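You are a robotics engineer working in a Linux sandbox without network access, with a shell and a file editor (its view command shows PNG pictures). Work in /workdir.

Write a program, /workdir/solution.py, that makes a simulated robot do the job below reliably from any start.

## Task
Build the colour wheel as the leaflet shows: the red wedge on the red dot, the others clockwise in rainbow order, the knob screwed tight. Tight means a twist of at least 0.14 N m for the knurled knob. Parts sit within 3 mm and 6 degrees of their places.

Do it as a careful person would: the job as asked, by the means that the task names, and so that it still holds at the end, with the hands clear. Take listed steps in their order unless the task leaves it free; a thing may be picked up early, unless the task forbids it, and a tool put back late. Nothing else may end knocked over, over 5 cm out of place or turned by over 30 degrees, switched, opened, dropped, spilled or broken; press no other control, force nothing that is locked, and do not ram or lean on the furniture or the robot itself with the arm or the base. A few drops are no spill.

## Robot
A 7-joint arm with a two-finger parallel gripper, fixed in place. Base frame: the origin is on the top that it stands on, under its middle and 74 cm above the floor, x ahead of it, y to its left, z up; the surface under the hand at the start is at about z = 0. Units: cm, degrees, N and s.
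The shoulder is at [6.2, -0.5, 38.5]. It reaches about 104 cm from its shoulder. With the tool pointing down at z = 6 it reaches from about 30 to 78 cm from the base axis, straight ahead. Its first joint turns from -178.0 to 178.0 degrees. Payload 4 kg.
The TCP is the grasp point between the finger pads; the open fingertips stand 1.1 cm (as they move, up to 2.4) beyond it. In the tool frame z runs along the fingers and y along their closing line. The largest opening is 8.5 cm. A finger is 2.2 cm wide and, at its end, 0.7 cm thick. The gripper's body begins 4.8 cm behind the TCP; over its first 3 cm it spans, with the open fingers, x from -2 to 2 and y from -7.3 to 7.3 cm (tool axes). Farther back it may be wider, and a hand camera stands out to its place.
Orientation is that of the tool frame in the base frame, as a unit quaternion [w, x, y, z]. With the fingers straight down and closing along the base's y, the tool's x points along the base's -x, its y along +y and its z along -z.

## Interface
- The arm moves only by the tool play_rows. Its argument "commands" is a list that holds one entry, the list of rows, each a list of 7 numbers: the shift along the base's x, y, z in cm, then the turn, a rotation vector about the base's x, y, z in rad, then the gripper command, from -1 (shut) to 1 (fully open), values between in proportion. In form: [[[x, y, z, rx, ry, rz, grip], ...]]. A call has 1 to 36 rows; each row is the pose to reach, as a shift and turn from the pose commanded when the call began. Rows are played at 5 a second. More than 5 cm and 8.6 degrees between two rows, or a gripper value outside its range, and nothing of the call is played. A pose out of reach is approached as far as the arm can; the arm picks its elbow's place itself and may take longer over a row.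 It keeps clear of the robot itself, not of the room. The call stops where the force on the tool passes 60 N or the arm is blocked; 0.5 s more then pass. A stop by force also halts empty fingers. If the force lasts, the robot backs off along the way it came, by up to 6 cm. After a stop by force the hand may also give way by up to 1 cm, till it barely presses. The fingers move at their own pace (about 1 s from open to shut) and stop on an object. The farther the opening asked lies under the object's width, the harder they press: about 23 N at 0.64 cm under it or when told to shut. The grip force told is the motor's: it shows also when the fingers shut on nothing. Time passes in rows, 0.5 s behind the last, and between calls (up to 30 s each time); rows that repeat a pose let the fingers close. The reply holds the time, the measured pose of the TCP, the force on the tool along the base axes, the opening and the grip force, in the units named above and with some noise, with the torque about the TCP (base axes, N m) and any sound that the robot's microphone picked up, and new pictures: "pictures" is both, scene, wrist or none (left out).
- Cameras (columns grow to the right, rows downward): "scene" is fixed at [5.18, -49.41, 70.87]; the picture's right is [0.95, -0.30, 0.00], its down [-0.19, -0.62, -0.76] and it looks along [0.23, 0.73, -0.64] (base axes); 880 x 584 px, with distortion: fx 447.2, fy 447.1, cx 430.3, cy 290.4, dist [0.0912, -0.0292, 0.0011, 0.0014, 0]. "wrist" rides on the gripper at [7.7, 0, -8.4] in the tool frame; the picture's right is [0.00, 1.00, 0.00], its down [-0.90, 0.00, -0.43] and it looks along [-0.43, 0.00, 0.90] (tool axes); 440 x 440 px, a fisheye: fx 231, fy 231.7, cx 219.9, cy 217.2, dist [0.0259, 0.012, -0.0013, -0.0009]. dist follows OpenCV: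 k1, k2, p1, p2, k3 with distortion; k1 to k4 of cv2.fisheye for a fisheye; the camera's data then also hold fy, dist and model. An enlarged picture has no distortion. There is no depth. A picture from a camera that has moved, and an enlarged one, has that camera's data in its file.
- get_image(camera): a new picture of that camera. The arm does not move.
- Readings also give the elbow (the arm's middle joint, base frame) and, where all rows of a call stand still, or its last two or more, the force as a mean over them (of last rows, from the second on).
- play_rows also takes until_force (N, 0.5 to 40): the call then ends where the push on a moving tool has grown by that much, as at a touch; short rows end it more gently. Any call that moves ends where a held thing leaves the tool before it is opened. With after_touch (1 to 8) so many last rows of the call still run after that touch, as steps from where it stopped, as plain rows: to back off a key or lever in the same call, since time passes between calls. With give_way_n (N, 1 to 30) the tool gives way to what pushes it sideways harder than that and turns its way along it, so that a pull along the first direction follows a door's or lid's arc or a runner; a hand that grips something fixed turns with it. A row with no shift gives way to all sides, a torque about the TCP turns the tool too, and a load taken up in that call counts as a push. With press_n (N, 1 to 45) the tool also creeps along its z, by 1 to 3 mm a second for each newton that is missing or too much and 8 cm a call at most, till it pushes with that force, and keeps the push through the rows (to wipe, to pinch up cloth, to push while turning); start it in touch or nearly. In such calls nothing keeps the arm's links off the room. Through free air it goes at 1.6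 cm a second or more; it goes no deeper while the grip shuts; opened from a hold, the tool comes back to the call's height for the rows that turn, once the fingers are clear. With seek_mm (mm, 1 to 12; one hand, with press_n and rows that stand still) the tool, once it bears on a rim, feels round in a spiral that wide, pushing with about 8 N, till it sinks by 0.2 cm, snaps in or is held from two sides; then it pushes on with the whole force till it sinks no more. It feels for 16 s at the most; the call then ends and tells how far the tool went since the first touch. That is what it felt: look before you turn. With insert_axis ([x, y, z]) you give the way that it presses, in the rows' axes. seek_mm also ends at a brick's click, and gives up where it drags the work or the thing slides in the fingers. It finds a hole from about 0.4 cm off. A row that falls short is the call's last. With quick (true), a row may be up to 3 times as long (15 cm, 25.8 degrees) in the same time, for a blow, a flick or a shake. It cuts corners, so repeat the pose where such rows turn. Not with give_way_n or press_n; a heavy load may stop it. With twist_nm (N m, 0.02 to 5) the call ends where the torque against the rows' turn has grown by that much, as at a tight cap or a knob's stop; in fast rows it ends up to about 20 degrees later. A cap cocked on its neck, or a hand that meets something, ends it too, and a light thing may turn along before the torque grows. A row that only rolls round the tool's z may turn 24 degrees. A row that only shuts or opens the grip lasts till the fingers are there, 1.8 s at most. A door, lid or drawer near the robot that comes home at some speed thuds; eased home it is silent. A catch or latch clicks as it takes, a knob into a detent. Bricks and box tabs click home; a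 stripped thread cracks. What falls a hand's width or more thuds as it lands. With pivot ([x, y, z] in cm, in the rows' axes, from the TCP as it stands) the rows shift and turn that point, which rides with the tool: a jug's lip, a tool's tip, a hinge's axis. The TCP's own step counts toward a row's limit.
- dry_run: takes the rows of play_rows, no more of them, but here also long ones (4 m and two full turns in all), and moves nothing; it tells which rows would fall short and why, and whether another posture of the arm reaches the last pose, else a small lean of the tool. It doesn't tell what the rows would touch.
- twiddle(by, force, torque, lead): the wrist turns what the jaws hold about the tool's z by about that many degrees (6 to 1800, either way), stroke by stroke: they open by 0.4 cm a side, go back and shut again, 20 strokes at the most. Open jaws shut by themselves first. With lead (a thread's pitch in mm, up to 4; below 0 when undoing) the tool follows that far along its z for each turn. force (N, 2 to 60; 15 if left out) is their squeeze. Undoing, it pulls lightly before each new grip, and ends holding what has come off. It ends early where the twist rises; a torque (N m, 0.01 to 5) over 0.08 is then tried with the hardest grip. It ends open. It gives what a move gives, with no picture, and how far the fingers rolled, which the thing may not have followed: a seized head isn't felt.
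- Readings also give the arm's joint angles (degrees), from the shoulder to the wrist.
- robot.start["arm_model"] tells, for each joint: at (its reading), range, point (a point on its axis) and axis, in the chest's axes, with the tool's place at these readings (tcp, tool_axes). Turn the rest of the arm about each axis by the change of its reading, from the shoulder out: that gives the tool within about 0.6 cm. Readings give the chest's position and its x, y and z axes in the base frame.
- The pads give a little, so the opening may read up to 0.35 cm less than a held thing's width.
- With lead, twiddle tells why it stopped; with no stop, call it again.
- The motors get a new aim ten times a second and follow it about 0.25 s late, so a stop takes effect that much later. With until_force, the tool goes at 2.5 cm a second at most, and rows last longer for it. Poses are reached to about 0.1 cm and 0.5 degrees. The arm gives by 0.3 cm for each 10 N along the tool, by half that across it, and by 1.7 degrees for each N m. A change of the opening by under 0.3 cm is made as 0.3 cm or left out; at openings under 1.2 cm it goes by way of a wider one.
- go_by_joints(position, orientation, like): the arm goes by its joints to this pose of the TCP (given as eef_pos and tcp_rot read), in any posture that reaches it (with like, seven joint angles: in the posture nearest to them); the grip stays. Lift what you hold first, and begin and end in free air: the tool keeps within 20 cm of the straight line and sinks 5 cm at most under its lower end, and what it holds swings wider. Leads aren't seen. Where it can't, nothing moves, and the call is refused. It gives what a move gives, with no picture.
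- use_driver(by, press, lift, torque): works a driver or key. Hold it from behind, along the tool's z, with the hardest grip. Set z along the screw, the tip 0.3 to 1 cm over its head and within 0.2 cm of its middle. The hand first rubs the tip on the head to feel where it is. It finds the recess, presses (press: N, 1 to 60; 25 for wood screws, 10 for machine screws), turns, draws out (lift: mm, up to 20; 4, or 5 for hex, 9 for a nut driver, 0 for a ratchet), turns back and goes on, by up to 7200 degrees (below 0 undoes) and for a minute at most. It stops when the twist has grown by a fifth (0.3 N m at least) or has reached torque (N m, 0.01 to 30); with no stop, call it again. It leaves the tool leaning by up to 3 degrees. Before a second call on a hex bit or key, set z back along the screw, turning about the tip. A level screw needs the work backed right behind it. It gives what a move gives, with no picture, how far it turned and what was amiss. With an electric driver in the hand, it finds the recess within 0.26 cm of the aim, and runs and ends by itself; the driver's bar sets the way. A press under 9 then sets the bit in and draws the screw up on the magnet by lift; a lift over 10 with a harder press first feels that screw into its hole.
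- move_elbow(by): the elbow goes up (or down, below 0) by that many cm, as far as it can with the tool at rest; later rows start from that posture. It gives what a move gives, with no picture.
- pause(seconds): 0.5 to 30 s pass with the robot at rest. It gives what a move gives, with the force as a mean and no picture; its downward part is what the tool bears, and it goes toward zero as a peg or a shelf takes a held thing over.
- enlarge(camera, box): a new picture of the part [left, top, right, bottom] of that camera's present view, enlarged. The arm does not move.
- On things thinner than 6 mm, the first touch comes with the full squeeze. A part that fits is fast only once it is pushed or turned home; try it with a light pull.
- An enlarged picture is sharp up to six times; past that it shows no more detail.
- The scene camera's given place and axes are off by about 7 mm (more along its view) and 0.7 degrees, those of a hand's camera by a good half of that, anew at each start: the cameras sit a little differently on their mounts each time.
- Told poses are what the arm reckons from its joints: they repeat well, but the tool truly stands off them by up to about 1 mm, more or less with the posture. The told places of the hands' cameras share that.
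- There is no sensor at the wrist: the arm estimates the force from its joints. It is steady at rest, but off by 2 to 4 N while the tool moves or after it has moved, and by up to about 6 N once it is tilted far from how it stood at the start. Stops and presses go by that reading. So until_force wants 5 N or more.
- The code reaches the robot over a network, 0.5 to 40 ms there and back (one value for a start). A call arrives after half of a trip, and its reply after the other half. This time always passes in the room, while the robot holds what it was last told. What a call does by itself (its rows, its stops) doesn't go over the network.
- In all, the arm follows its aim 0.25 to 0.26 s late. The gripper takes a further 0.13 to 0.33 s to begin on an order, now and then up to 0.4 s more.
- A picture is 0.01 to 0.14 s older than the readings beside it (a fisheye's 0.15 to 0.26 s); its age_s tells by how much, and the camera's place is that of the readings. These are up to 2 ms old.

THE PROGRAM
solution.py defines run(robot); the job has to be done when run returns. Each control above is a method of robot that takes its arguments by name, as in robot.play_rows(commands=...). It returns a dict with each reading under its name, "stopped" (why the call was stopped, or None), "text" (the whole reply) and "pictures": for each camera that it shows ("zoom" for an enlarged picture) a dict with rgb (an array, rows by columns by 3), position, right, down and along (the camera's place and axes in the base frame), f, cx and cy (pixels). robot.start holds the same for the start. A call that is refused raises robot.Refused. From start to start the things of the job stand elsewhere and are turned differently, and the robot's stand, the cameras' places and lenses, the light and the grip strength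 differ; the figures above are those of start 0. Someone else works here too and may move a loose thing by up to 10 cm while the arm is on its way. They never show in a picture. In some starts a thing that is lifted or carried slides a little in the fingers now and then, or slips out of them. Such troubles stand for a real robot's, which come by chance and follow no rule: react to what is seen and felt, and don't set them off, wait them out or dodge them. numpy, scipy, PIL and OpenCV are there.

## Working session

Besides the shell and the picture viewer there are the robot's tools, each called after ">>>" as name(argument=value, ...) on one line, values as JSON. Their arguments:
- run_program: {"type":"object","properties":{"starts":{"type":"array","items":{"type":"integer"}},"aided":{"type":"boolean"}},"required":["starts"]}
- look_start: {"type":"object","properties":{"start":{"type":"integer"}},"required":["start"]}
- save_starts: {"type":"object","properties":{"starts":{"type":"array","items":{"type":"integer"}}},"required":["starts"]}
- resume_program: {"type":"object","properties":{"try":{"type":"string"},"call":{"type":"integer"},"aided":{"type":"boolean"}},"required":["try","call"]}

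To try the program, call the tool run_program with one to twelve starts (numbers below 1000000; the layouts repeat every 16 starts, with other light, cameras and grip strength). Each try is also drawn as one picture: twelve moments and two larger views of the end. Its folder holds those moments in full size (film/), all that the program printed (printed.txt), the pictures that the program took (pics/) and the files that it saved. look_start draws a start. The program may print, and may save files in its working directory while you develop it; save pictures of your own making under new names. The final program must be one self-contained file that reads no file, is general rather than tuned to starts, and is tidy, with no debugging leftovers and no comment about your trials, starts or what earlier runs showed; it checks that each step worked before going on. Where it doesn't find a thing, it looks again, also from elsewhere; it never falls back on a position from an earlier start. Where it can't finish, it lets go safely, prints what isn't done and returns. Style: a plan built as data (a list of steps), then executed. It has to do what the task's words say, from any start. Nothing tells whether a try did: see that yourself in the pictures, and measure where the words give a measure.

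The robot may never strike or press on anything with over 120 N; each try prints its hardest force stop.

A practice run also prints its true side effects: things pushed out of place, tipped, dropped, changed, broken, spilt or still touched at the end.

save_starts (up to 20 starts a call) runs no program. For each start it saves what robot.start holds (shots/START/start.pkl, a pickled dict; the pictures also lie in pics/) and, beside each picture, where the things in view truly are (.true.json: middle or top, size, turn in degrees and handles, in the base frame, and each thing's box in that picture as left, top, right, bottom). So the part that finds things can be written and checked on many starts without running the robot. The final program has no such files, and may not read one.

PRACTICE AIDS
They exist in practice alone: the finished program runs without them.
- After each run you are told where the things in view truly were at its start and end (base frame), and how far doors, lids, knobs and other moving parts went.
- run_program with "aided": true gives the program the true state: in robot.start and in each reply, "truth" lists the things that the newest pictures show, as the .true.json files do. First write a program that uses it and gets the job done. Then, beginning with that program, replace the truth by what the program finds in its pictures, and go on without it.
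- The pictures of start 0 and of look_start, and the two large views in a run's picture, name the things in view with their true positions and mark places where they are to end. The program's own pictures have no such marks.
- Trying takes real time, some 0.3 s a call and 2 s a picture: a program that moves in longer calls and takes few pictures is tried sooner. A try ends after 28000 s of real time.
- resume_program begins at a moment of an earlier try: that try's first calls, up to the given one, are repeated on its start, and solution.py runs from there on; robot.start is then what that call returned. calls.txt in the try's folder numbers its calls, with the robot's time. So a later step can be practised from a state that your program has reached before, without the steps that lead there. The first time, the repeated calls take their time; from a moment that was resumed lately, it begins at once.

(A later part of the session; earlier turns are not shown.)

View /workdir/pics/m.png

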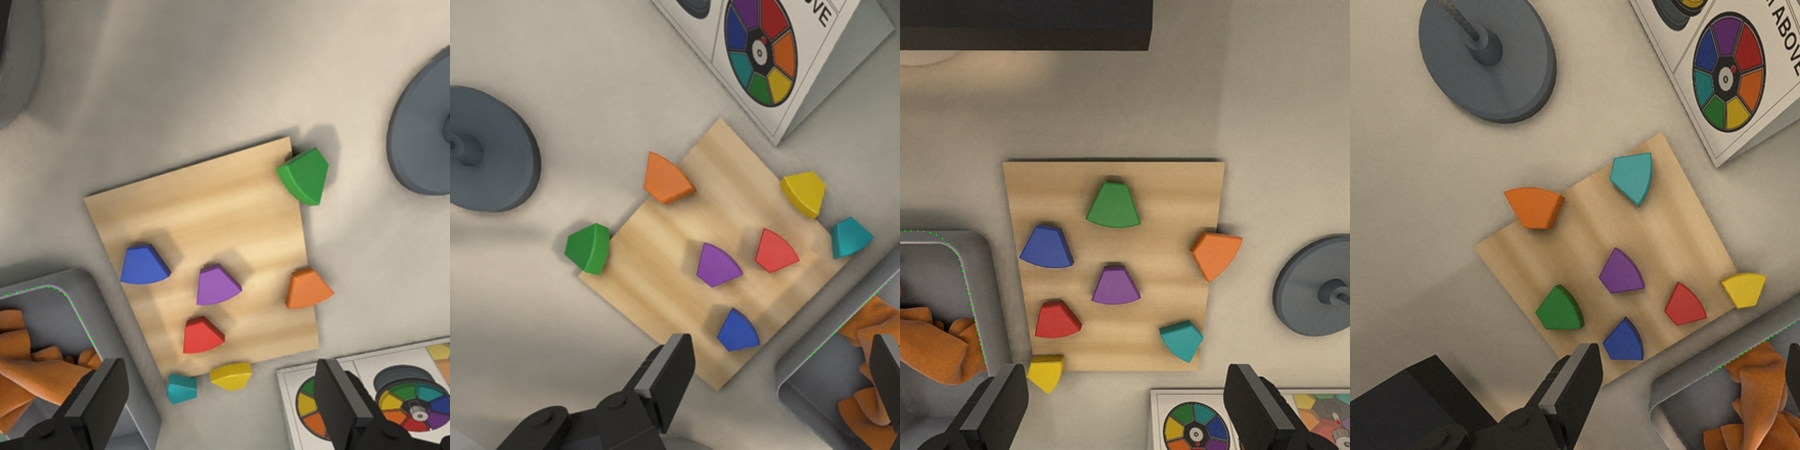

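```bash
cd /workdir/dev; ls -la; wc -l p*.py; cat p1_core.py
```

```text
total 268
drwxr-xr-x 2 agent agent  4096 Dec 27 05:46 .
drwxr-xr-x 8 agent agent  4096 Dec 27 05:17 ..
-rw-r--r-- 1 agent agent 42962 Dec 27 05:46 _all.py
-rw-r--r-- 1 agent agent  3910 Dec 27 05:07 base0.py
-rw-r--r-- 1 agent agent  1402 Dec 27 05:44 cal.pkl
-rw-r--r-- 1 agent agent  1388 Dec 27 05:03 cam.py
-rw-r--r-- 1 agent agent  2090 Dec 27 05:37 data.py
-rw-r--r-- 1 agent agent   767 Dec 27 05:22 dbg.py
-rw-r--r-- 1 agent agent  2117 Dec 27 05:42 dims.py
-rw-r--r-- 1 agent agent  1691 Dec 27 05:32 exp_collect.py
-rw-r--r-- 1 agent agent  4389 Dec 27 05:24 exp_phys.py
-rw-r--r-- 1 agent agent 26739 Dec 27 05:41 fit.pkl
-rw-r--r-- 1 agent agent 10948 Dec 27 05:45 fit2.pkl
-rw-r--r-- 1 agent agent  3343 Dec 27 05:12 meas.py
-rwxr-xr-x 1 agent agent   105 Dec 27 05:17 mk.sh
-rw-r--r-- 1 agent agent   583 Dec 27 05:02 mont.py
-rw-r--r-- 1 agent agent 14160 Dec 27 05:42 p1_core.py
-rw-r--r-- 1 agent agent  4006 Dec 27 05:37 p2_view.py
-rw-r--r-- 1 agent agent  3988 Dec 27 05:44 p3_parts.py
-rw-r--r-- 1 agent agent 11450 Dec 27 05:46 p4_fit.py
-rw-r--r-- 1 agent agent  9358 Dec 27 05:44 p5_spot.py
-rw-r--r-- 1 agent agent   824 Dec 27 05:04 room.py
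-rw-r--r-- 1 agent agent   360 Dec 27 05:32 sel.py
-rw-r--r-- 1 agent agent  1458 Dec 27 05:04 t1.py
-rw-r--r-- 1 agent agent  1379 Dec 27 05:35 t10.py
-rw-r--r-- 1 agent agent   701 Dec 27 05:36 t11.py
-rw-r--r-- 1 agent agent   582 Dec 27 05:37 t12.py
-rw-r--r-- 1 agent agent   960 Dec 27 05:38 t13.py
-rw-r--r-- 1 agent agent  1159 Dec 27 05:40 t14.py
-rw-r--r-- 1 agent agent   897 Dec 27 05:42 t15.py
-rw-r--r-- 1 agent agent  1879 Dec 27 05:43 t16.py
-rw-r--r-- 1 agent agent  1030 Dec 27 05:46 t17.py
-rw-r--r-- 1 agent agent   953 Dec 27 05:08 t2.py
-rw-r--r-- 1 agent agent   320 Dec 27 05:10 t3.py
-rw-r--r-- 1 agent agent  2110 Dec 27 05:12 t4.py
-rw-r--r-- 1 agent agent  1924 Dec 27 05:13 t5.py
-rw-r--r-- 1 agent agent   835 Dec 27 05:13 t6.py
-rw-r--r-- 1 agent agent   270 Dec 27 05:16 t7.py
-rw-r--r-- 1 agent agent   603 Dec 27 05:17 t8.py
-rw-r--r-- 1 agent agent   949 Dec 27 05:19 t9.py
-rw-r--r-- 1 agent agent   384 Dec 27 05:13 x8.npy
  339 p1_core.py
   92 p2_view.py
   87 p3_parts.py
  199 p4_fit.py
  180 p5_spot.py
  897 total
"""Builds the colour wheel: bush, wheel, seven wedges and the knob go onto the spindle stand.

Lengths are in cm. A pose is a 4 x 4 matrix. A part's own frame has z along its axis and the origin
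at its middle; a wedge's x points to its arc and the wheel's x to its red dots.
"""
from collections import namedtuple
from copy import copy
from itertools import combinations, product

import cv2
import numpy as np
from scipy.spatial.transform import Rotation

X, Y, Z = np.eye(3)


class Trouble(Exception):
    """A step did not work out; the text says why."""


# ---------------------------------------------------------------- poses

def pose(rotation=None, position=(0, 0, 0)):
    result = np.eye(4)
    if rotation is not None:
        result[:3, :3] = rotation
    result[:3, 3] = position
    return result


def at(x=0.0, y=0.0, z=0.0):
    return pose(None, (x, y, z))


def about(axis, degrees):
    return pose(Rotation.from_rotvec(np.radians(degrees) * np.asarray(axis, float)).as_matrix())


def inverse(frame):
    return pose(frame[:3, :3].T, -frame[:3, :3].T @ frame[:3, 3])


def shifted(frame, shift):
    return pose(frame[:3, :3], frame[:3, 3] + shift)


def nudged(frame, step):
    """The frame shifted by step[:3] and turned by step[3:] (rad), both in its own axes."""
    return frame @ pose(cv2.Rodrigues(np.array(step[3:6], float))[0], step[:3])


def placed(frame, points):
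    return np.asarray(points) @ frame[:3, :3].T + frame[:3, 3]


def unit(vectors):
    return vectors / (np.linalg.norm(vectors, axis=-1, keepdims=True) + 1e-12)


def angle(a, b):
    return float(np.degrees(np.arccos(np.clip(unit(a) @ unit(b), -1, 1))))


def bearing(vector):
    return float(np.degrees(np.arctan2(vector[1], vector[0])))


def distance(a, b):
    return float(np.linalg.norm(a[:3, 3] - b[:3, 3]))


def turn_between(a, b):
    """The rotation vector, in base axes, that takes frame a's axes to frame b's."""
    return Rotation.from_matrix(b[:3, :3] @ a[:3, :3].T).as_rotvec()


def with_axis(frame, axis):
    """The frame turned the short way until its z lies along the axis."""
    swing = about(unit(np.cross(frame[:3, 2], axis)), angle(frame[:3, 2], axis))
    return pose(swing[:3, :3] @ frame[:3, :3], frame[:3, 3])


def ring(radius, z, count=48, x=0.0):
    turn = np.arange(count) * 2 * np.pi / count
    return np.c_[x + radius * np.cos(turn), radius * np.sin(turn), np.full(count, z)]


def drum(radius, low, high, count=48):
    return np.vstack([ring(radius, low, count), ring(radius, high, count)])


def block(xs, ys, zs):
    return np.array(list(product(xs, ys, zs)), float)


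# ---------------------------------------------------------------- the robot's build

SHOULDER = np.array([6.0, 0.0, 38.5])
UPPER_ARM, FOREARM, WRIST_TO_TCP = 42.08, 31.43, 30.96
JOINT_LOW = np.array([-168, -115, -165, 12, -160, -111, -160])
JOINT_HIGH = np.array([168, 115, 165, 142, 160, 111, 160])
SWIVELS = (0, 15, -15, 30, -30, 45, -45, 60, -60)
WIDEST = 8.5
DOWN = pose(np.diag([-1.0, 1.0, -1.0]))


def fingertip(width):
    """How far the fingertips stand beyond the TCP at this opening."""
    return float(np.sqrt(5.715 ** 2 - (width / 2 - 0.47) ** 2) - 3.25)


def hand_balls(width):
    """Balls (x, y, z, radius in the tool frame) that cover the hand at this opening."""
    half, tip = width / 2, fingertip(width)
    knuckle, crank = np.array([half + 2.2, tip - 5.0]), np.array([6.2, -6.4 - 0.3 * width])
    side = [(x, half + 0.36, tip - 0.36, 0.36) for x in (-0.76, 0, 0.76)]
    side += [(x, half + 0.63, tip - back, 0.63) for x in (-0.5, 0.5) for back in (1.3, 2.2, 3.1)]
    side += [(x, half + 0.8, tip - 4.6, 0.95) for x in (-1.0, 1.0)]
    side += [(x, *spot, 0.95) for x in (-0.6, 0.6) for spot in np.linspace(knuckle, crank, 4)]
    side += [(0, 1.3, -6.8, 2.0), (0, 2.5, -9.0, 2.2), (6.0, 3.0, -15.3, 2.3)]
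    middle = [(0, 0, z, 4.0) for z in (-12.5, -16, -20, -24)]
    middle += [(-4, 0, -9.8, 2.1), (-4, 0, -11.3, 2.1), (5.3, 0, -11.5, 1.2), (8.3, 0, -10, 2.2),
               (6, 0, -15.3, 2.3)]
    return np.vstack([side, np.array(side) * [1, -1, 1, 1], middle])


def spin(degrees, first, second):
    result = np.eye(3)
    cos, sin = np.cos(np.radians(degrees)), np.sin(np.radians(degrees))
    result[[first, second, first, second], [first, second, second, first]] = cos, cos, -sin, sin
    return result


def forward(joints):
    """The tool's pose at these joint angles, and balls that cover the arm."""
    upper = spin(joints[0], 0, 1) @ spin(joints[1], 2, 0)
    fore = upper @ spin(-joints[2], 0, 1) @ spin(joints[3], 2, 0)
    tool = fore @ spin(-joints[4], 0, 1) @ spin(joints[5], 2, 0) @ spin(180 - joints[6], 0, 1)
    elbow = SHOULDER + UPPER_ARM * upper[:, 2]
    wrist = elbow + FOREARM * fore[:, 2]
    spots = np.vstack([np.linspace(SHOULDER, elbow, 9)[5:], np.linspace(elbow, wrist, 9)[1:]])
    radii = [5, 5, 5.5, 6.5, 5.5, 5, 5, 5, 5, 5, 5, 5.5]
    return pose(tool, wrist + WRIST_TO_TCP * tool[:, 2]), np.c_[spots, radii]


def backward(tool, swivel, flipped=False):
    """Joint angles that reach the pose with the third joint at swivel, or None."""
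    wrist = tool[:3, 3] - WRIST_TO_TCP * tool[:3, 2] - SHOULDER
    cos = (wrist @ wrist - UPPER_ARM ** 2 - FOREARM ** 2) / (2 * UPPER_ARM * FOREARM)
    if abs(cos) > 1:
        return None
    bend = np.degrees(np.arccos(cos))
    fore = spin(-swivel, 0, 1) @ spin(bend, 2, 0)
    reach = UPPER_ARM * Z + FOREARM * fore[:, 2]
    if np.hypot(*wrist[:2]) <= abs(reach[1]):
        return None
    out = np.sqrt(wrist[:2] @ wrist[:2] - reach[1] ** 2)
    heading = bearing(wrist) - bearing((out, reach[1]))
    lean = bearing((wrist[2], out)) - bearing((reach[2], reach[0]))
    rest = (spin(heading, 0, 1) @ spin(lean, 2, 0) @ fore).T @ tool[:3, :3] @ spin(180, 0, 1)
    roll, pitch, twist = -bearing(rest[:, 2]), angle(rest[:, 2], Z), -bearing(rest[2] * [-1, 1, 0])
    if flipped:
        roll, pitch, twist = roll + 180, -pitch, twist + 180
    joints = (np.array([heading, lean, swivel, bend, roll, pitch, twist]) + 180) % 360 - 180
    return joints if np.all((joints >= JOINT_LOW) & (joints <= JOINT_HIGH)) else None


# ---------------------------------------------------------------- what is in the way

FACETS = unit(np.vstack([ring(1, -1, 28), ring(1, 0, 28), ring(1, 1, 28), Z, -Z]))
BOARD_TOP = 1.2
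MOUNT = [block((-9, 12.6), (-14, 22.8), (7.0, 10.3)), drum(11.8, 0, 8), drum(5.5, 8, 40) + [6, 0, 0],
         drum(5.5, 8, 12) + [-6, 18.5, 0], drum(4, 8, 120) + [-6, 18.5, 0]]
# The bench frame has its origin under the middle of the wedge board and y towards the wall.
FURNITURE = {
    "cabinet": block((-90, 36), (7, 40), (56.5, 130)),
    "back wall": block((-90, 90), (35, 60), (0, 130)),
    "side wall": block((-110, -82), (-90, 40), (0, 130)),
    "tub": block((12.8, 38), (-9, 26), (0, 7.6)),
    "cloth": block((-85, -67), (1, 28), (0, 7.5)),
    "leaflet": np.vstack([block((-51, -2), (14.5, 38), (0, 1)), block((-51, -2), (33, 38), (28,))]),
}


class Obstacles:
    """Convex solids, each kept as the planes that enclose it."""

    def __init__(self, solids):
        normals = [FACETS @ frame[:3, :3].T for frame, _ in solids]
        self.limits = np.array([(placed(frame, points) @ facets.T).max(0)
                                for (frame, points), facets in zip(solids, normals)])
        self.normals = np.vstack(normals)

    def gap(self, balls, frame=None):
        """The least distance from the balls to a solid or to the bench top."""
        middles = balls[:, :3] if frame is None else placed(frame, balls[:, :3])
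        outside = (middles @ self.normals.T).reshape(len(balls), *self.limits.shape) - self.limits
        return float((np.minimum(outside.max(2).min(1), middles[:, 2]) - balls[:, 3]).min())

    def hide(self, points, eye, margin=0.0):
        """For each point, whether a solid grown by the margin lies between it and the eye."""
        start = (points @ self.normals.T).reshape(len(points), *self.limits.shape) - self.limits - margin
        end = (self.normals @ eye).reshape(self.limits.shape) - self.limits - margin
        share = start / np.where(start == end, 1e-9, start - end)
        enter = np.where(start > 0, np.where(end > 0, np.inf, share), 0).max(2)
        leave = np.where((start <= 0) & (end > 0), share, 1).min(2)
        return (enter < leave).any(1)


def posture(path, obstacles, near):
    """The handiest joint angles from which the arm can follow the path, and their cost; or None."""
    best = None
    for swivel in SWIVELS:
        if best is not None and abs(swivel) / 10 > best[1]:
            break
        for flipped in (False, True):
            chain = [backward(tool, swivel, flipped) for tool in path]
            if any(joints is None for joints in chain):
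                continue
            if len(chain) > 1 and np.abs(np.diff(chain, axis=0)).max() > 40:
                continue
            gap = min(obstacles.gap(forward(joints)[1]) for joints in chain)
            margin = np.minimum(chain - JOINT_LOW, JOINT_HIGH - chain).min()
            cost = (abs(swivel) / 10 + max(0, 3 - gap) + max(0, 10 - margin) / 5
                    + max(0, 15 - np.abs(chain)[:, 5].min()) / 5
                    + max(0, abs(chain[0][4]) - 70) / 20 + np.abs(chain[0] - near).max() / 90)
            if gap > 0.3 and (best is None or cost < best[1]):
                best = chain[0], cost
    return best


# ---------------------------------------------------------------- moving

class Arm:
    """The robot's controls in terms of poses."""

    def __init__(self, robot):
        self.robot = robot
        self.opening = WIDEST
        self.note(robot.start)

    def note(self, reply):
        w, x, y, z = reply["tcp_rot"]
        self.tool = pose(Rotation.from_quat([x, y, z, w]).as_matrix(), reply["eef_pos"])
        self.joints = np.array(reply["joint angles"], float)
        self.width = reply["grip_width"]
        self.force = np.array(reply["wrist_force"], float)
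        self.reply = reply
        return reply

    def call(self, control, **arguments):
        try:
            return self.note(getattr(self.robot, control)(**arguments))
        except self.robot.Refused as refusal:
            raise Trouble(f"{control} was refused: {refusal}") from refusal

    def rows(self, steps):
        grip = float(np.clip(2 * self.opening / WIDEST - 1, -1, 1))
        return [[[*map(float, step), grip] for step in steps]]

    def play(self, steps, **options):
        return self.call("play_rows", commands=self.rows(steps), **options)

    def way_to(self, target):
        return np.r_[target[:3, 3] - self.tool[:3, 3], turn_between(self.tool, target)]

    def slide(self, target, pace=1.5, **options):
        """Goes straight to the target at pace cm a row. Gives the reason if it was stopped."""
        way = self.way_to(target)
        count = max(np.linalg.norm(way[:3]) / pace, np.linalg.norm(way[3:]) / 0.07)
        count = int(np.clip(np.ceil(count), 1, 35))
        shares = [*np.arange(1, count + 1) / count, 1]
        return self.play([way * share for share in shares], **options)["stopped"]

    def move(self, target, pace=1.5):
        """Goes straight to the target through free air."""
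        stopped = self.slide(target, pace)
        if stopped or distance(self.tool, target) > 0.8:
            raise Trouble(f"a move fell short: {stopped or 'out of reach'}")

    def settle(self, target):
        """Takes out what is left between the tool and a target close by."""
        for _ in range(3):
            way = self.way_to(target)
            if np.linalg.norm(way[:3]) < 0.025 and np.linalg.norm(way[3:]) < 0.004:
                return
            self.move(target, 0.6)

    def can_slide(self, target):
        try:
            answer = self.robot.dry_run(commands=self.rows([self.way_to(target)]))
        except self.robot.Refused:
            return False
        return "would fall short" not in answer["text"]

    def grip(self, opening):
        self.opening = opening
        self.play([np.zeros(6)] * 3)

    def jump(self, target, joints):
        x, y, z, w = Rotation.from_matrix(target[:3, :3]).as_quat()
        reply = self.call("go_by_joints", position=target[:3, 3].tolist(),
                          orientation=[float(w), float(x), float(y), float(z)], like=joints.tolist())
        if reply["stopped"]:
            raise Trouble(f"a move fell short: {reply['stopped']}")

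    def travel(self, target, joints, obstacles, balls):
        """Goes by its joints to the target, by way of higher postures if something is in the way."""

        def gap(angles):
            tool, arm = forward(angles)
            return min(obstacles.gap(balls, tool), obstacles.gap(arm) + 1.5)

        def is_free(start, end):
            count = int(np.abs(end - start).max() / 3) + 3
            gaps = np.array([gap(angles) for angles in np.linspace(start, end, count)])
            return gaps.min() >= min(1.5, gaps[0] - 0.1, gaps[-1] - 0.1)

        def detours(tool, angles):
            outward = unit((tool[:3, 3] - SHOULDER) * [1, 1, 0])
            found = [backward(shifted(tool, rise * Z + out * outward), angles[2], angles[5] < 0)
                     for rise, out in ((5, 0), (5, 6), (5, -8), (10, 0), (10, 10), (10, -15))]
            found.append(np.array([angles[0], 8, 0, 122, 0, 50, angles[6]]))
            return [via for via in found if via is not None and gap(via) > 2]

        start = self.joints
        first, last = detours(self.tool, start), detours(target, joints)
        routes = [[]] + [[via] for via in first + last] + [list(pair) for pair in product(first, last)]
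        for route in routes:
            stops = [start, *route, joints]
            if all(is_free(a, b) for a, b in zip(stops, stops[1:])):
                break
        else:
            raise Trouble("no free way for the arm")
        legs = [angles for a, b in zip(stops, stops[1:])
                for angles in np.linspace(a, b, int(abs(b[0] - a[0]) / 60) + 2)[1:]]
        for angles in legs[:-1]:
            self.jump(forward(angles)[0], angles)
        self.jump(target, joints)
```

```bash
cd /workdir/dev; cat p2_view.py p3_parts.py
```

```text
# ---------------------------------------------------------------- pictures

def camera_pose(picture):
    axes = np.array([picture["right"], picture["down"], picture["along"]], float).T
    return pose(Rotation.from_matrix(axes).as_matrix(), picture["position"])


class View:
    """A picture with its camera's pose, and the hand's pose and opening when it was taken."""

    def __init__(self, picture, camera, tool=None, width=WIDEST):
        self.picture, self.camera, self.tool, self.width = picture, camera, tool, width
        self.rgb = np.asarray(picture["rgb"])
        self.smooth = cv2.GaussianBlur(self.rgb.astype(np.float32), (0, 0), 0.9)
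        self.focal = np.array([picture["f"], picture.get("fy", picture["f"])], float)
        self.middle = np.array([picture["cx"], picture["cy"]], float)
        self.eye = camera[:3, 3]

    def pixels(self, points, camera=None):
        camera = self.camera if camera is None else camera
        local = (np.asarray(points) - camera[:3, 3]) @ camera[:3, :3]
        flat = local[..., :2] / np.maximum(local[..., 2:], 1e-3)
        model = self.picture.get("model")
        if model in ("fisheye", "radial"):
            k = self.picture["dist"]
            off = np.linalg.norm(flat, axis=-1, keepdims=True) + 1e-9
            if model == "fisheye":
                bent = np.arctan(off)
                flat = flat / off * bent * np.polyval([*k[3::-1], 1], bent ** 2)
            else:
                flat = flat * np.polyval([k[1], k[0], 1], np.minimum(off, 1.7) ** 2)
        return flat * self.focal + self.middle

    def rays(self, pixels):
        """Directions through pixels of an enlarged picture, which has no distortion."""
        flat = (np.asarray(pixels, float) - self.middle) / self.focal
        return unit(np.concatenate([flat, np.ones_like(flat[..., :1])], -1) @ self.camera[:3, :3].T)

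    def on_level(self, pixels, z):
        rays = self.rays(pixels)
        return self.eye + rays * (z - self.eye[2]) / rays[..., 2:]

    def scale(self, point):
        """Pixels per cm at this point."""
        return float(self.focal[0] / max(1.0, (point - self.eye) @ self.camera[:3, 2]))

    def corrected(self, step):
        view = copy(self)
        view.camera = nudged(self.camera, step)
        view.eye = view.camera[:3, 3]
        return view

    def inside(self, pixels, margin=2):
        size = np.array(self.rgb.shape[1::-1])
        return np.all((pixels >= margin) & (pixels <= size - 1 - margin), axis=-1)


def sample(image, pixels):
    pixels = pixels.astype(np.float32)
    return cv2.remap(image, pixels[..., 0], pixels[..., 1], cv2.INTER_LINEAR,
                     borderMode=cv2.BORDER_REPLICATE)


class Eyes:
    """Takes pictures. The hand camera's pose comes from the tool's pose and its mounting."""

    def __init__(self, arm):
        self.arm = arm
        picture = arm.robot.start["pictures"]["wrist"]
        self.lens = View(picture, camera_pose(picture))
        self.mounting = inverse(arm.tool) @ self.lens.camera

    def from_hand(self, picture):
        return View(picture, self.arm.tool @ self.mounting, self.arm.tool, self.arm.width)

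    def wide(self):
        return self.from_hand(self.arm.robot.get_image(camera="wrist")["pictures"]["wrist"])

    def scene(self):
        picture = self.arm.robot.get_image(camera="scene")["pictures"]["scene"]
        return View(picture, camera_pose(picture))

    def close_up(self, points):
        """An enlarged picture from the hand that takes in these points."""
        size = self.lens.rgb.shape[0]
        pixels = np.clip(self.lens.pixels(points, self.arm.tool @ self.mounting), 0, size)
        half = float(np.clip(np.ptp(pixels, axis=0).max() / 2, size / 12, size / 2))
        middle = np.clip((pixels.min(0) + pixels.max(0)) / 2, half, size - half)
        box = np.clip(np.r_[middle - half, middle + half], 0, size).tolist()
        return self.from_hand(self.arm.robot.enlarge(camera="wrist", box=box)["pictures"]["zoom"])


# ---------------------------------------------------------------- the parts

COLOURS = ("red", "orange", "yellow", "green", "teal", "blue", "purple")
SECTOR = 360 / len(COLOURS)
POCKET_RADIUS = 5.15
POCKET_FLOOR, WHEEL_TOP, HUB_TOP = 0.4, 1.2, 2.6
CONE_TOP, SPINDLE_TOP = 3.05, 9.3


def sector(inner, outer, inset, z):
    """The outline of a wedge or a pocket, about the wheel's axis."""
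    half = np.radians(SECTOR / 2)
    heel = (inner, inner * np.tan(half) - inset / np.cos(half))
    arc = np.linspace(-1, 1, 9) * (half - np.arcsin(inset / outer))
    flat = np.vstack([(heel[0], -heel[1]), np.c_[np.cos(arc), np.sin(arc)] * outer, heel])
    return np.c_[flat, np.full(len(flat), z)]


WEDGE = np.vstack([sector(3.0 + bevel, 7.3 - bevel, 0.23 + bevel, z)
                   for bevel, z in ((0.15, -1), (0, -0.85), (0, 0.85), (0.15, 1))]) - POCKET_RADIUS * X
STAND = np.vstack([drum(6.5, 0, 1.2, 72), ring(6.1, 1.6, 72)])
SOLIDS = {
    "stand": [STAND, drum(1.7, 1.6, CONE_TOP), drum(0.4, CONE_TOP, SPINDLE_TOP)],
    "bush": [drum(1.0, -1.25, 1.25)],
    "wheel": [drum(7.8, 0, WHEEL_TOP, 72), drum(1.05, WHEEL_TOP, HUB_TOP)],
    "knob": [drum(1.6, -0.5, 1), drum(0.9, -1, -0.5)],
    **{colour: [WEDGE] for colour in COLOURS},
}
BOARDS = [block((-11.5, 11.5), (-13, 13), (0, BOARD_TOP)), block((-59.5, -40.5), (-13, 13), (0, BOARD_TOP))]


class Bench:
    """What is known of the workplace: the bench frame and where each part was last seen."""

    def __init__(self, frame):
        self.frame = frame
        self.parts = {}

    def fixtures(self):
        return [(np.eye(4), points) for points in MOUNT] + [(self.frame, points) for points in FURNITURE.values()]

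    def solids(self, without=()):
        return [(frame, points) for name, frame in self.parts.items() if name not in without
                for points in SOLIDS[name]]

    def obstacles(self, without=()):
        boards = [(self.frame, points) for points in BOARDS]
        return Obstacles(self.fixtures() + boards + self.solids(without))

    def taken(self, point, name):
        """Whether another part is known to be at this point."""
        return Obstacles(self.fixtures() + self.solids([name])).gap(np.array([[*point, 0]])) < 0.3


def viewpoint(arm, eyes, obstacles, point, reach, others=(), apart=28, lift=2.5):
    """A tool pose and posture from which the hand's camera sees the point from about reach cm,
    along a line that differs from those to the other eye points."""
    outward = unit((point - SHOULDER) * [1, 1, 0])
    across = np.cross(outward, Z)
    balls = hand_balls(arm.opening)
    options = []
    for yaw, lean, side, farther in product(range(0, 360, 30), (0, 15, -15, 30, -30, 45, -45, -60),
                                            (0, 0.3, -0.3), (1, 1.3, 1.7)):
        tool = about(across, lean) @ about(Z, yaw) @ DOWN
        sight = tool[:3, :3] @ unit(np.array([-0.33, side, 1]))
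        eye = point - reach * farther * sight
        tool[:3, 3] = eye - tool[:3, :3] @ eyes.mounting[:3, 3]
        slant = angle(sight, -Z)
        if slant < 65 and all(angle(sight, point - other) > apart for other in others):
            roll = np.degrees(np.linalg.norm(turn_between(arm.tool, tool)))
            options.append((abs(lean) / 20 + max(0, slant - 30) / 10 + 4 * (farther - 1) + abs(side) + roll / 120,
                            tool, eye))
    best = None
    for cost, tool, eye in sorted(options, key=lambda option: option[0]):
        if best is not None and cost > best[0] - 0.3:
            break
        line = np.linspace(point + 5 * unit(eye - point), eye, 12)
        if obstacles.gap(balls, tool) < lift or obstacles.gap(np.c_[line, np.full(12, 0.7)]) < 0:
            continue
        found = posture([tool], obstacles, arm.joints)
        if found and (best is None or cost + found[1] < best[0]):
            best = cost + found[1], tool, found[0]
    if best is None:
        raise Trouble("no viewpoint within reach")
    return best[1:]
```

```bash
cd /workdir/dev; cat p4_fit.py
```

```text
# ---------------------------------------------------------------- fitting shapes to pictures

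def lathe(*profile, count=48):
    return [ring(radius, z, count) for radius, z in profile]


def loft_edges(outlines):
    """The edges of a surface through the outlines, which run clockwise round a hollow: for each its
    two ends and the normals of the faces on its right and its left, and whether it is sharp."""
    corners = np.array(outlines)
    ahead = np.roll(corners, -1, axis=1)
    faces = unit(np.cross(ahead[:-1] - corners[:-1], corners[1:] - corners[:-1]))
    cap = np.broadcast_to(Z, corners[:1].shape)
    is_solid = len(faces) and np.cross(corners[0], ahead[0])[:, 2].sum() > 0
    below, above = np.concatenate([-cap if is_solid else cap, faces]), np.concatenate([faces, cap])
    sharp = (below * above).sum(-1) < 0.94
    sharp[[0, -1]] = True
    behind = np.roll(faces, 1, axis=1)
    level = corners, ahead, below, above, sharp[..., None]
    upright = corners[:-1], corners[1:], faces, behind, ((behind * faces).sum(-1) < 0.8)[..., None]
    return np.vstack([np.concatenate(kind, -1).reshape(-1, 13) for kind in (level, upright)])


class Shape:
    """Points along the edges that a thing can show in a picture."""

    def __init__(self, solids, spacing, *surfaces, roughness=0.035):
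        self.roughness = roughness
        self.solids = Obstacles([(np.eye(4), points) for points in solids])
        edges = np.vstack([loft_edges(outlines) for outlines in surfaces])
        counts = np.ceil(np.linalg.norm(edges[:, 3:6] - edges[:, :3], axis=1) / spacing).astype(int)
        shares = np.concatenate([(np.arange(count) + 0.5) / count for count in counts])[:, None]
        edges = np.repeat(edges, counts, axis=0)
        self.points = edges[:, :3] * (1 - shares) + edges[:, 3:6] * shares
        self.tangents = unit(edges[:, 3:6] - edges[:, :3])
        self.faces = edges[:, 6:12].reshape(-1, 2, 3)
        self.sharp = edges[:, 12] > 0
        self.convex = (np.cross(self.faces[:, 1], self.faces[:, 0]) * self.tangents).sum(1) > 0

    def visible(self, frame, view, screens=None, most=400):
        """The edge points that the view shows, their pixels and the edges' normals in the picture."""
        eye = placed(inverse(frame), view.eye)
        facing = (self.faces * (eye - self.points)[:, None]).sum(2) > 0
        index = np.flatnonzero(np.where(facing.all(1), self.sharp, facing.any(1) & self.convex))
        index = index[::len(index) // most + 1]
        index = index[~self.solids.hide(self.points[index], eye, -0.07)]
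        if screens is not None:
            index = index[~screens.hide(placed(frame, self.points[index]), view.eye, 0.08)]
        points = self.points[index]
        pixels = view.pixels(placed(frame, points))
        along = unit(view.pixels(placed(frame, points + 0.01 * self.tangents[index])) - pixels)
        inside = view.inside(pixels, 4)
        return points[inside], pixels[inside], along[inside, ::-1] * [1, -1]


POCKET = [sector(2.92, 7.38, 0.145, z)[::-1] for z in (POCKET_FLOOR, WHEEL_TOP)]
WEDGE_SHAPE = Shape([WEDGE], 0.2, WEDGE.reshape(4, -1, 3))
SHAPES = {
    "stand": Shape(SOLIDS["stand"], 0.3,
                   lathe((6.48, 0), (6.48, 1.2), (6.08, 1.6), count=120),
                   lathe((1.7, 1.6), (1.2, CONE_TOP), count=24),
                   lathe((0.4, CONE_TOP), (0.4, SPINDLE_TOP), count=24)),
    "bush": Shape(SOLIDS["bush"], 0.15, lathe((0.54, -1.25), (1, -1.25), (1, 1.25), (0.54, 1.25))),
    "wheel": Shape([drum(7.8, 0, POCKET_FLOOR), SOLIDS["wheel"][1]], 0.35,
                   lathe((7.8, 0), (7.8, WHEEL_TOP), count=150),
                   lathe((1.05, WHEEL_TOP), (1.05, HUB_TOP), (0.435, HUB_TOP), count=24),
                   [ring(0.5, WHEEL_TOP, 16, 2.03)],
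                   *[placed(about(Z, SECTOR * pocket), POCKET) for pocket in range(len(COLOURS))]),
    "knob": Shape(SOLIDS["knob"], 0.15,
                  lathe((0.45, -1), (0.9, -1), (0.9, -0.5), count=32),
                  lathe((1.58, -0.5), (1.58, 1), (0.48, 1)), roughness=0.1),
    **{colour: WEDGE_SHAPE for colour in COLOURS},
}


def hand_solids(tool, width):
    """The fingers and the gripper's body, as far as they can hide things from the hand's camera."""
    half, tip = width / 2, fingertip(width)
    finger = [block((-1.15, 1.15), (half - 0.05, half + 0.8), (tip - 3.9, tip)),
              block((-1.4, 1.4), (half + 0.3, half + 1.5), (tip - 5, tip - 1)),
              np.vstack([block((-2, 2), (half - 0.4, half + 3.2), (tip - 4.2,)), block((-2, 2), (0, 7.3), (-8,))])]
    solids = finger + [points * [1, -1, 1] for points in finger] + [block((-3.8, 3.8), (-4, 4), (-12, -4.8))]
    return [(tool, points) for points in solids]


def find_edges(view, pixels, normals, reach):
    """Along each normal, the offset of the clearest edge within reach, and how clear it is (0 to 1)."""
    offsets = np.arange(-reach - 5, reach + 5.1, 0.5)
    line = pixels[:, None] + offsets[:, None] * normals[:, None]
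    along = normals[:, None, ::-1] * [1, -1]
    colours = sum(sample(view.smooth, line + aside * along) for aside in (-2, 0, 2)) / 3
    slope = np.linalg.norm(colours[:, 2:] - colours[:, :-2], axis=2)
    offsets = offsets[1:-1]
    peaks = (slope >= np.roll(slope, 1, 1)) & (slope >= np.roll(slope, -1, 1)) & (np.abs(offsets) <= reach)
    clear = np.maximum(slope - np.percentile(slope, 25, axis=1, keepdims=True) - 0.5, 0) * peaks
    clear /= clear + 0.03 * (colours.mean((1, 2))[:, None] + 40)
    best = np.clip((clear * np.exp(-0.3 * (offsets / reach) ** 2)).argmax(1), 1, len(offsets) - 2)
    rows = np.arange(len(best))
    before, top, after = slope[rows, best - 1], slope[rows, best], slope[rows, best + 1]
    between = np.clip((before - after) / np.minimum(before - 2 * top + after, -1e-9), -1, 1) / 4
    return offsets[best] + between, clear[rows, best]


Fit = namedtuple("Fit", "frame match remount")
POSTURE_ERROR = 0.05


def refine(shape, frame, views, spread, others=(), axes=None, reaches=(0.3, 0.15, 0.08, 0, 0), remount=(1e-4,) * 6):
    """Moves the shape onto the edges in the views. The match is the share of its edges that are found.

    spread is how far the pose may be off, in cm and degrees, along and about the given axes, and remount
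    the same for the camera on the hand. Each of several views may also be off by the arm's own error.
    """
    pivot = pose(None if axes is None else axes[:3, :3], frame[:3, 3])
    local = inverse(pivot) @ frame
    sigma = np.reshape([spread, remount], (4, 3)) * [[1], [np.pi / 180], [1], [np.pi / 180]]
    sigma = np.r_[sigma.ravel(), np.full(3 * len(views), POSTURE_ERROR if len(views) > 1 else 1e-4)]
    screens = [Obstacles([*hand_solids(view.tool, view.width), *others]) for view in views]
    picks = [np.eye(12, len(sigma)) for _ in views]
    for number, pick in enumerate(picks):
        pick[6:9, 12 + 3 * number:15 + 3 * number] = np.eye(3)
    state, match = np.zeros(len(sigma)), 0.0

    def across(view, points, normals, steps):
        pixels = view.pixels(placed(nudged(pivot, steps) @ local, points), nudged(view.camera, steps[6:]))
        return (pixels * normals).sum(1)

    for reach in reaches:
        rows = []
        for view, screen, pick in zip(views, screens, picks):
            steps = pick @ state
            points, pixels, normals = shape.visible(nudged(pivot, steps) @ local, view.corrected(steps[6:]), screen)
            if len(points):
                within = max(2.0, max(shape.roughness, reach) * view.scale(frame[:3, 3]))
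                offsets, clear = find_edges(view, pixels, normals, within)
                slopes = np.array([across(view, points, normals, steps + step) for step in np.eye(12) * 1e-5])
                slopes = (slopes - (pixels * normals).sum(1)).T * 1e5 @ pick
                rows.append(np.c_[slopes, offsets, clear, np.full(len(clear), within / 4)])
        if sum(map(len, rows)) < 20:
            return Fit(frame, 0.0, np.zeros(6))
        rows = np.vstack(rows)
        slopes, (offsets, clear, slack) = rows[:, :-3], rows[:, -3:].T
        change = np.zeros(len(state))
        for _ in range(6):
            weights = clear ** 2 / (slack ** 2 + (slopes @ change - offsets) ** 2) / 4
            change = np.linalg.solve(slopes.T * weights @ slopes + np.diag(sigma ** -2),
                                     slopes.T @ (weights * offsets) - state / sigma ** 2)
        state += change
        match = float(np.mean(clear / (1 + ((slopes @ change - offsets) / slack / 1.5) ** 4)))
    return Fit(nudged(pivot, state) @ local, match, state[6:12])


def edge_maps(view, tolerance):
    """For eight edge directions, how clear an edge runs within tolerance px of each place; and their scale."""
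    scale = min(1.0, 2 / tolerance)
    small = cv2.resize(view.smooth, None, fx=scale, fy=scale, interpolation=cv2.INTER_AREA)
    right, down = cv2.Sobel(small, -1, 1, 0) / 8, cv2.Sobel(small, -1, 0, 1) / 8
    light = cv2.blur(small.mean(2), (9, 9)) + 40
    maps = []
    for cos, sin, _ in ring(1, 0, 16)[:8]:
        slope = np.linalg.norm(cos * right + sin * down, axis=2)
        slope = slope - 1.2 * np.linalg.norm(cos * down - sin * right, axis=2) - 0.5 * cv2.blur(slope, (7, 7))
        clear = np.maximum(slope, 0) / (np.maximum(slope, 0) + 0.025 * light)
        maps.append(cv2.GaussianBlur(cv2.dilate(clear.astype(np.float32), np.ones((3, 3))), (0, 0), 1))
    return np.array(maps), scale


def search(shape, frames, shifts, step, views, spread, others=(), axes=None, keep=5):
    """Tries each pose with each shift, refines the likeliest ones and gives the best with its match."""
    middle = np.mean(frames, axis=0)[:3, 3]
    scores = np.zeros((len(frames), len(shifts)))
    for view in views:
        maps, scale = edge_maps(view, step * view.scale(middle) / 2)
        moves = np.rint((view.pixels(middle + shifts) - view.pixels(middle)) * scale).astype(int)
        pad = int(min(np.abs(moves).max(), 300)) + 1
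        maps = np.pad(maps, ((0, 0), (pad, pad), (pad, pad)))
        moves = np.clip(moves, -pad, pad) @ [1, maps.shape[2]]
        for row, frame in zip(scores, frames):
            _, pixels, normals = shape.visible(frame, view, most=90)
            spots = ((pixels + 0.5) * scale).astype(int) + pad
            ways = np.rint(np.arctan2(normals[:, 1], normals[:, 0]) * 8 / np.pi).astype(int) % 8
            index = np.ravel_multi_index((ways, spots[:, 1], spots[:, 0]), maps.shape)
            row += maps.ravel()[index + moves[:, None]].sum(1) / (len(index) + 10)
    rows = sorted({0, *np.argsort(-scores.max(1))[:keep]})
    guesses = [shifted(frames[row], shifts[scores[row].argmax()]) for row in rows]
    fits = [refine(shape, guess, views, spread, others, axes, (step * 0.6, step * 0.3, 0.06, 0)) for guess in guesses]
    best = max(fits, key=lambda fit: fit.match)
    hops = np.diag(np.repeat([0.25, 0.3 / np.abs(shape.points).max()], 3))[np.array(spread) >= np.repeat([0.25, 5], 3)]
    for _ in range(3):
        pivot = pose(None if axes is None else axes[:3, :3], best.frame[:3, 3])
        guesses = [nudged(pivot, hop) @ inverse(pivot) @ best.frame for hop in (*hops, *-hops)]
        fits = [refine(shape, guess, views, spread, others, axes, (0.1, 0, 0)) for guess in guesses]
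        better = max(fits, key=lambda fit: fit.match)
        if better.match < best.match + 0.015:
            break
        best = better
    return best
```

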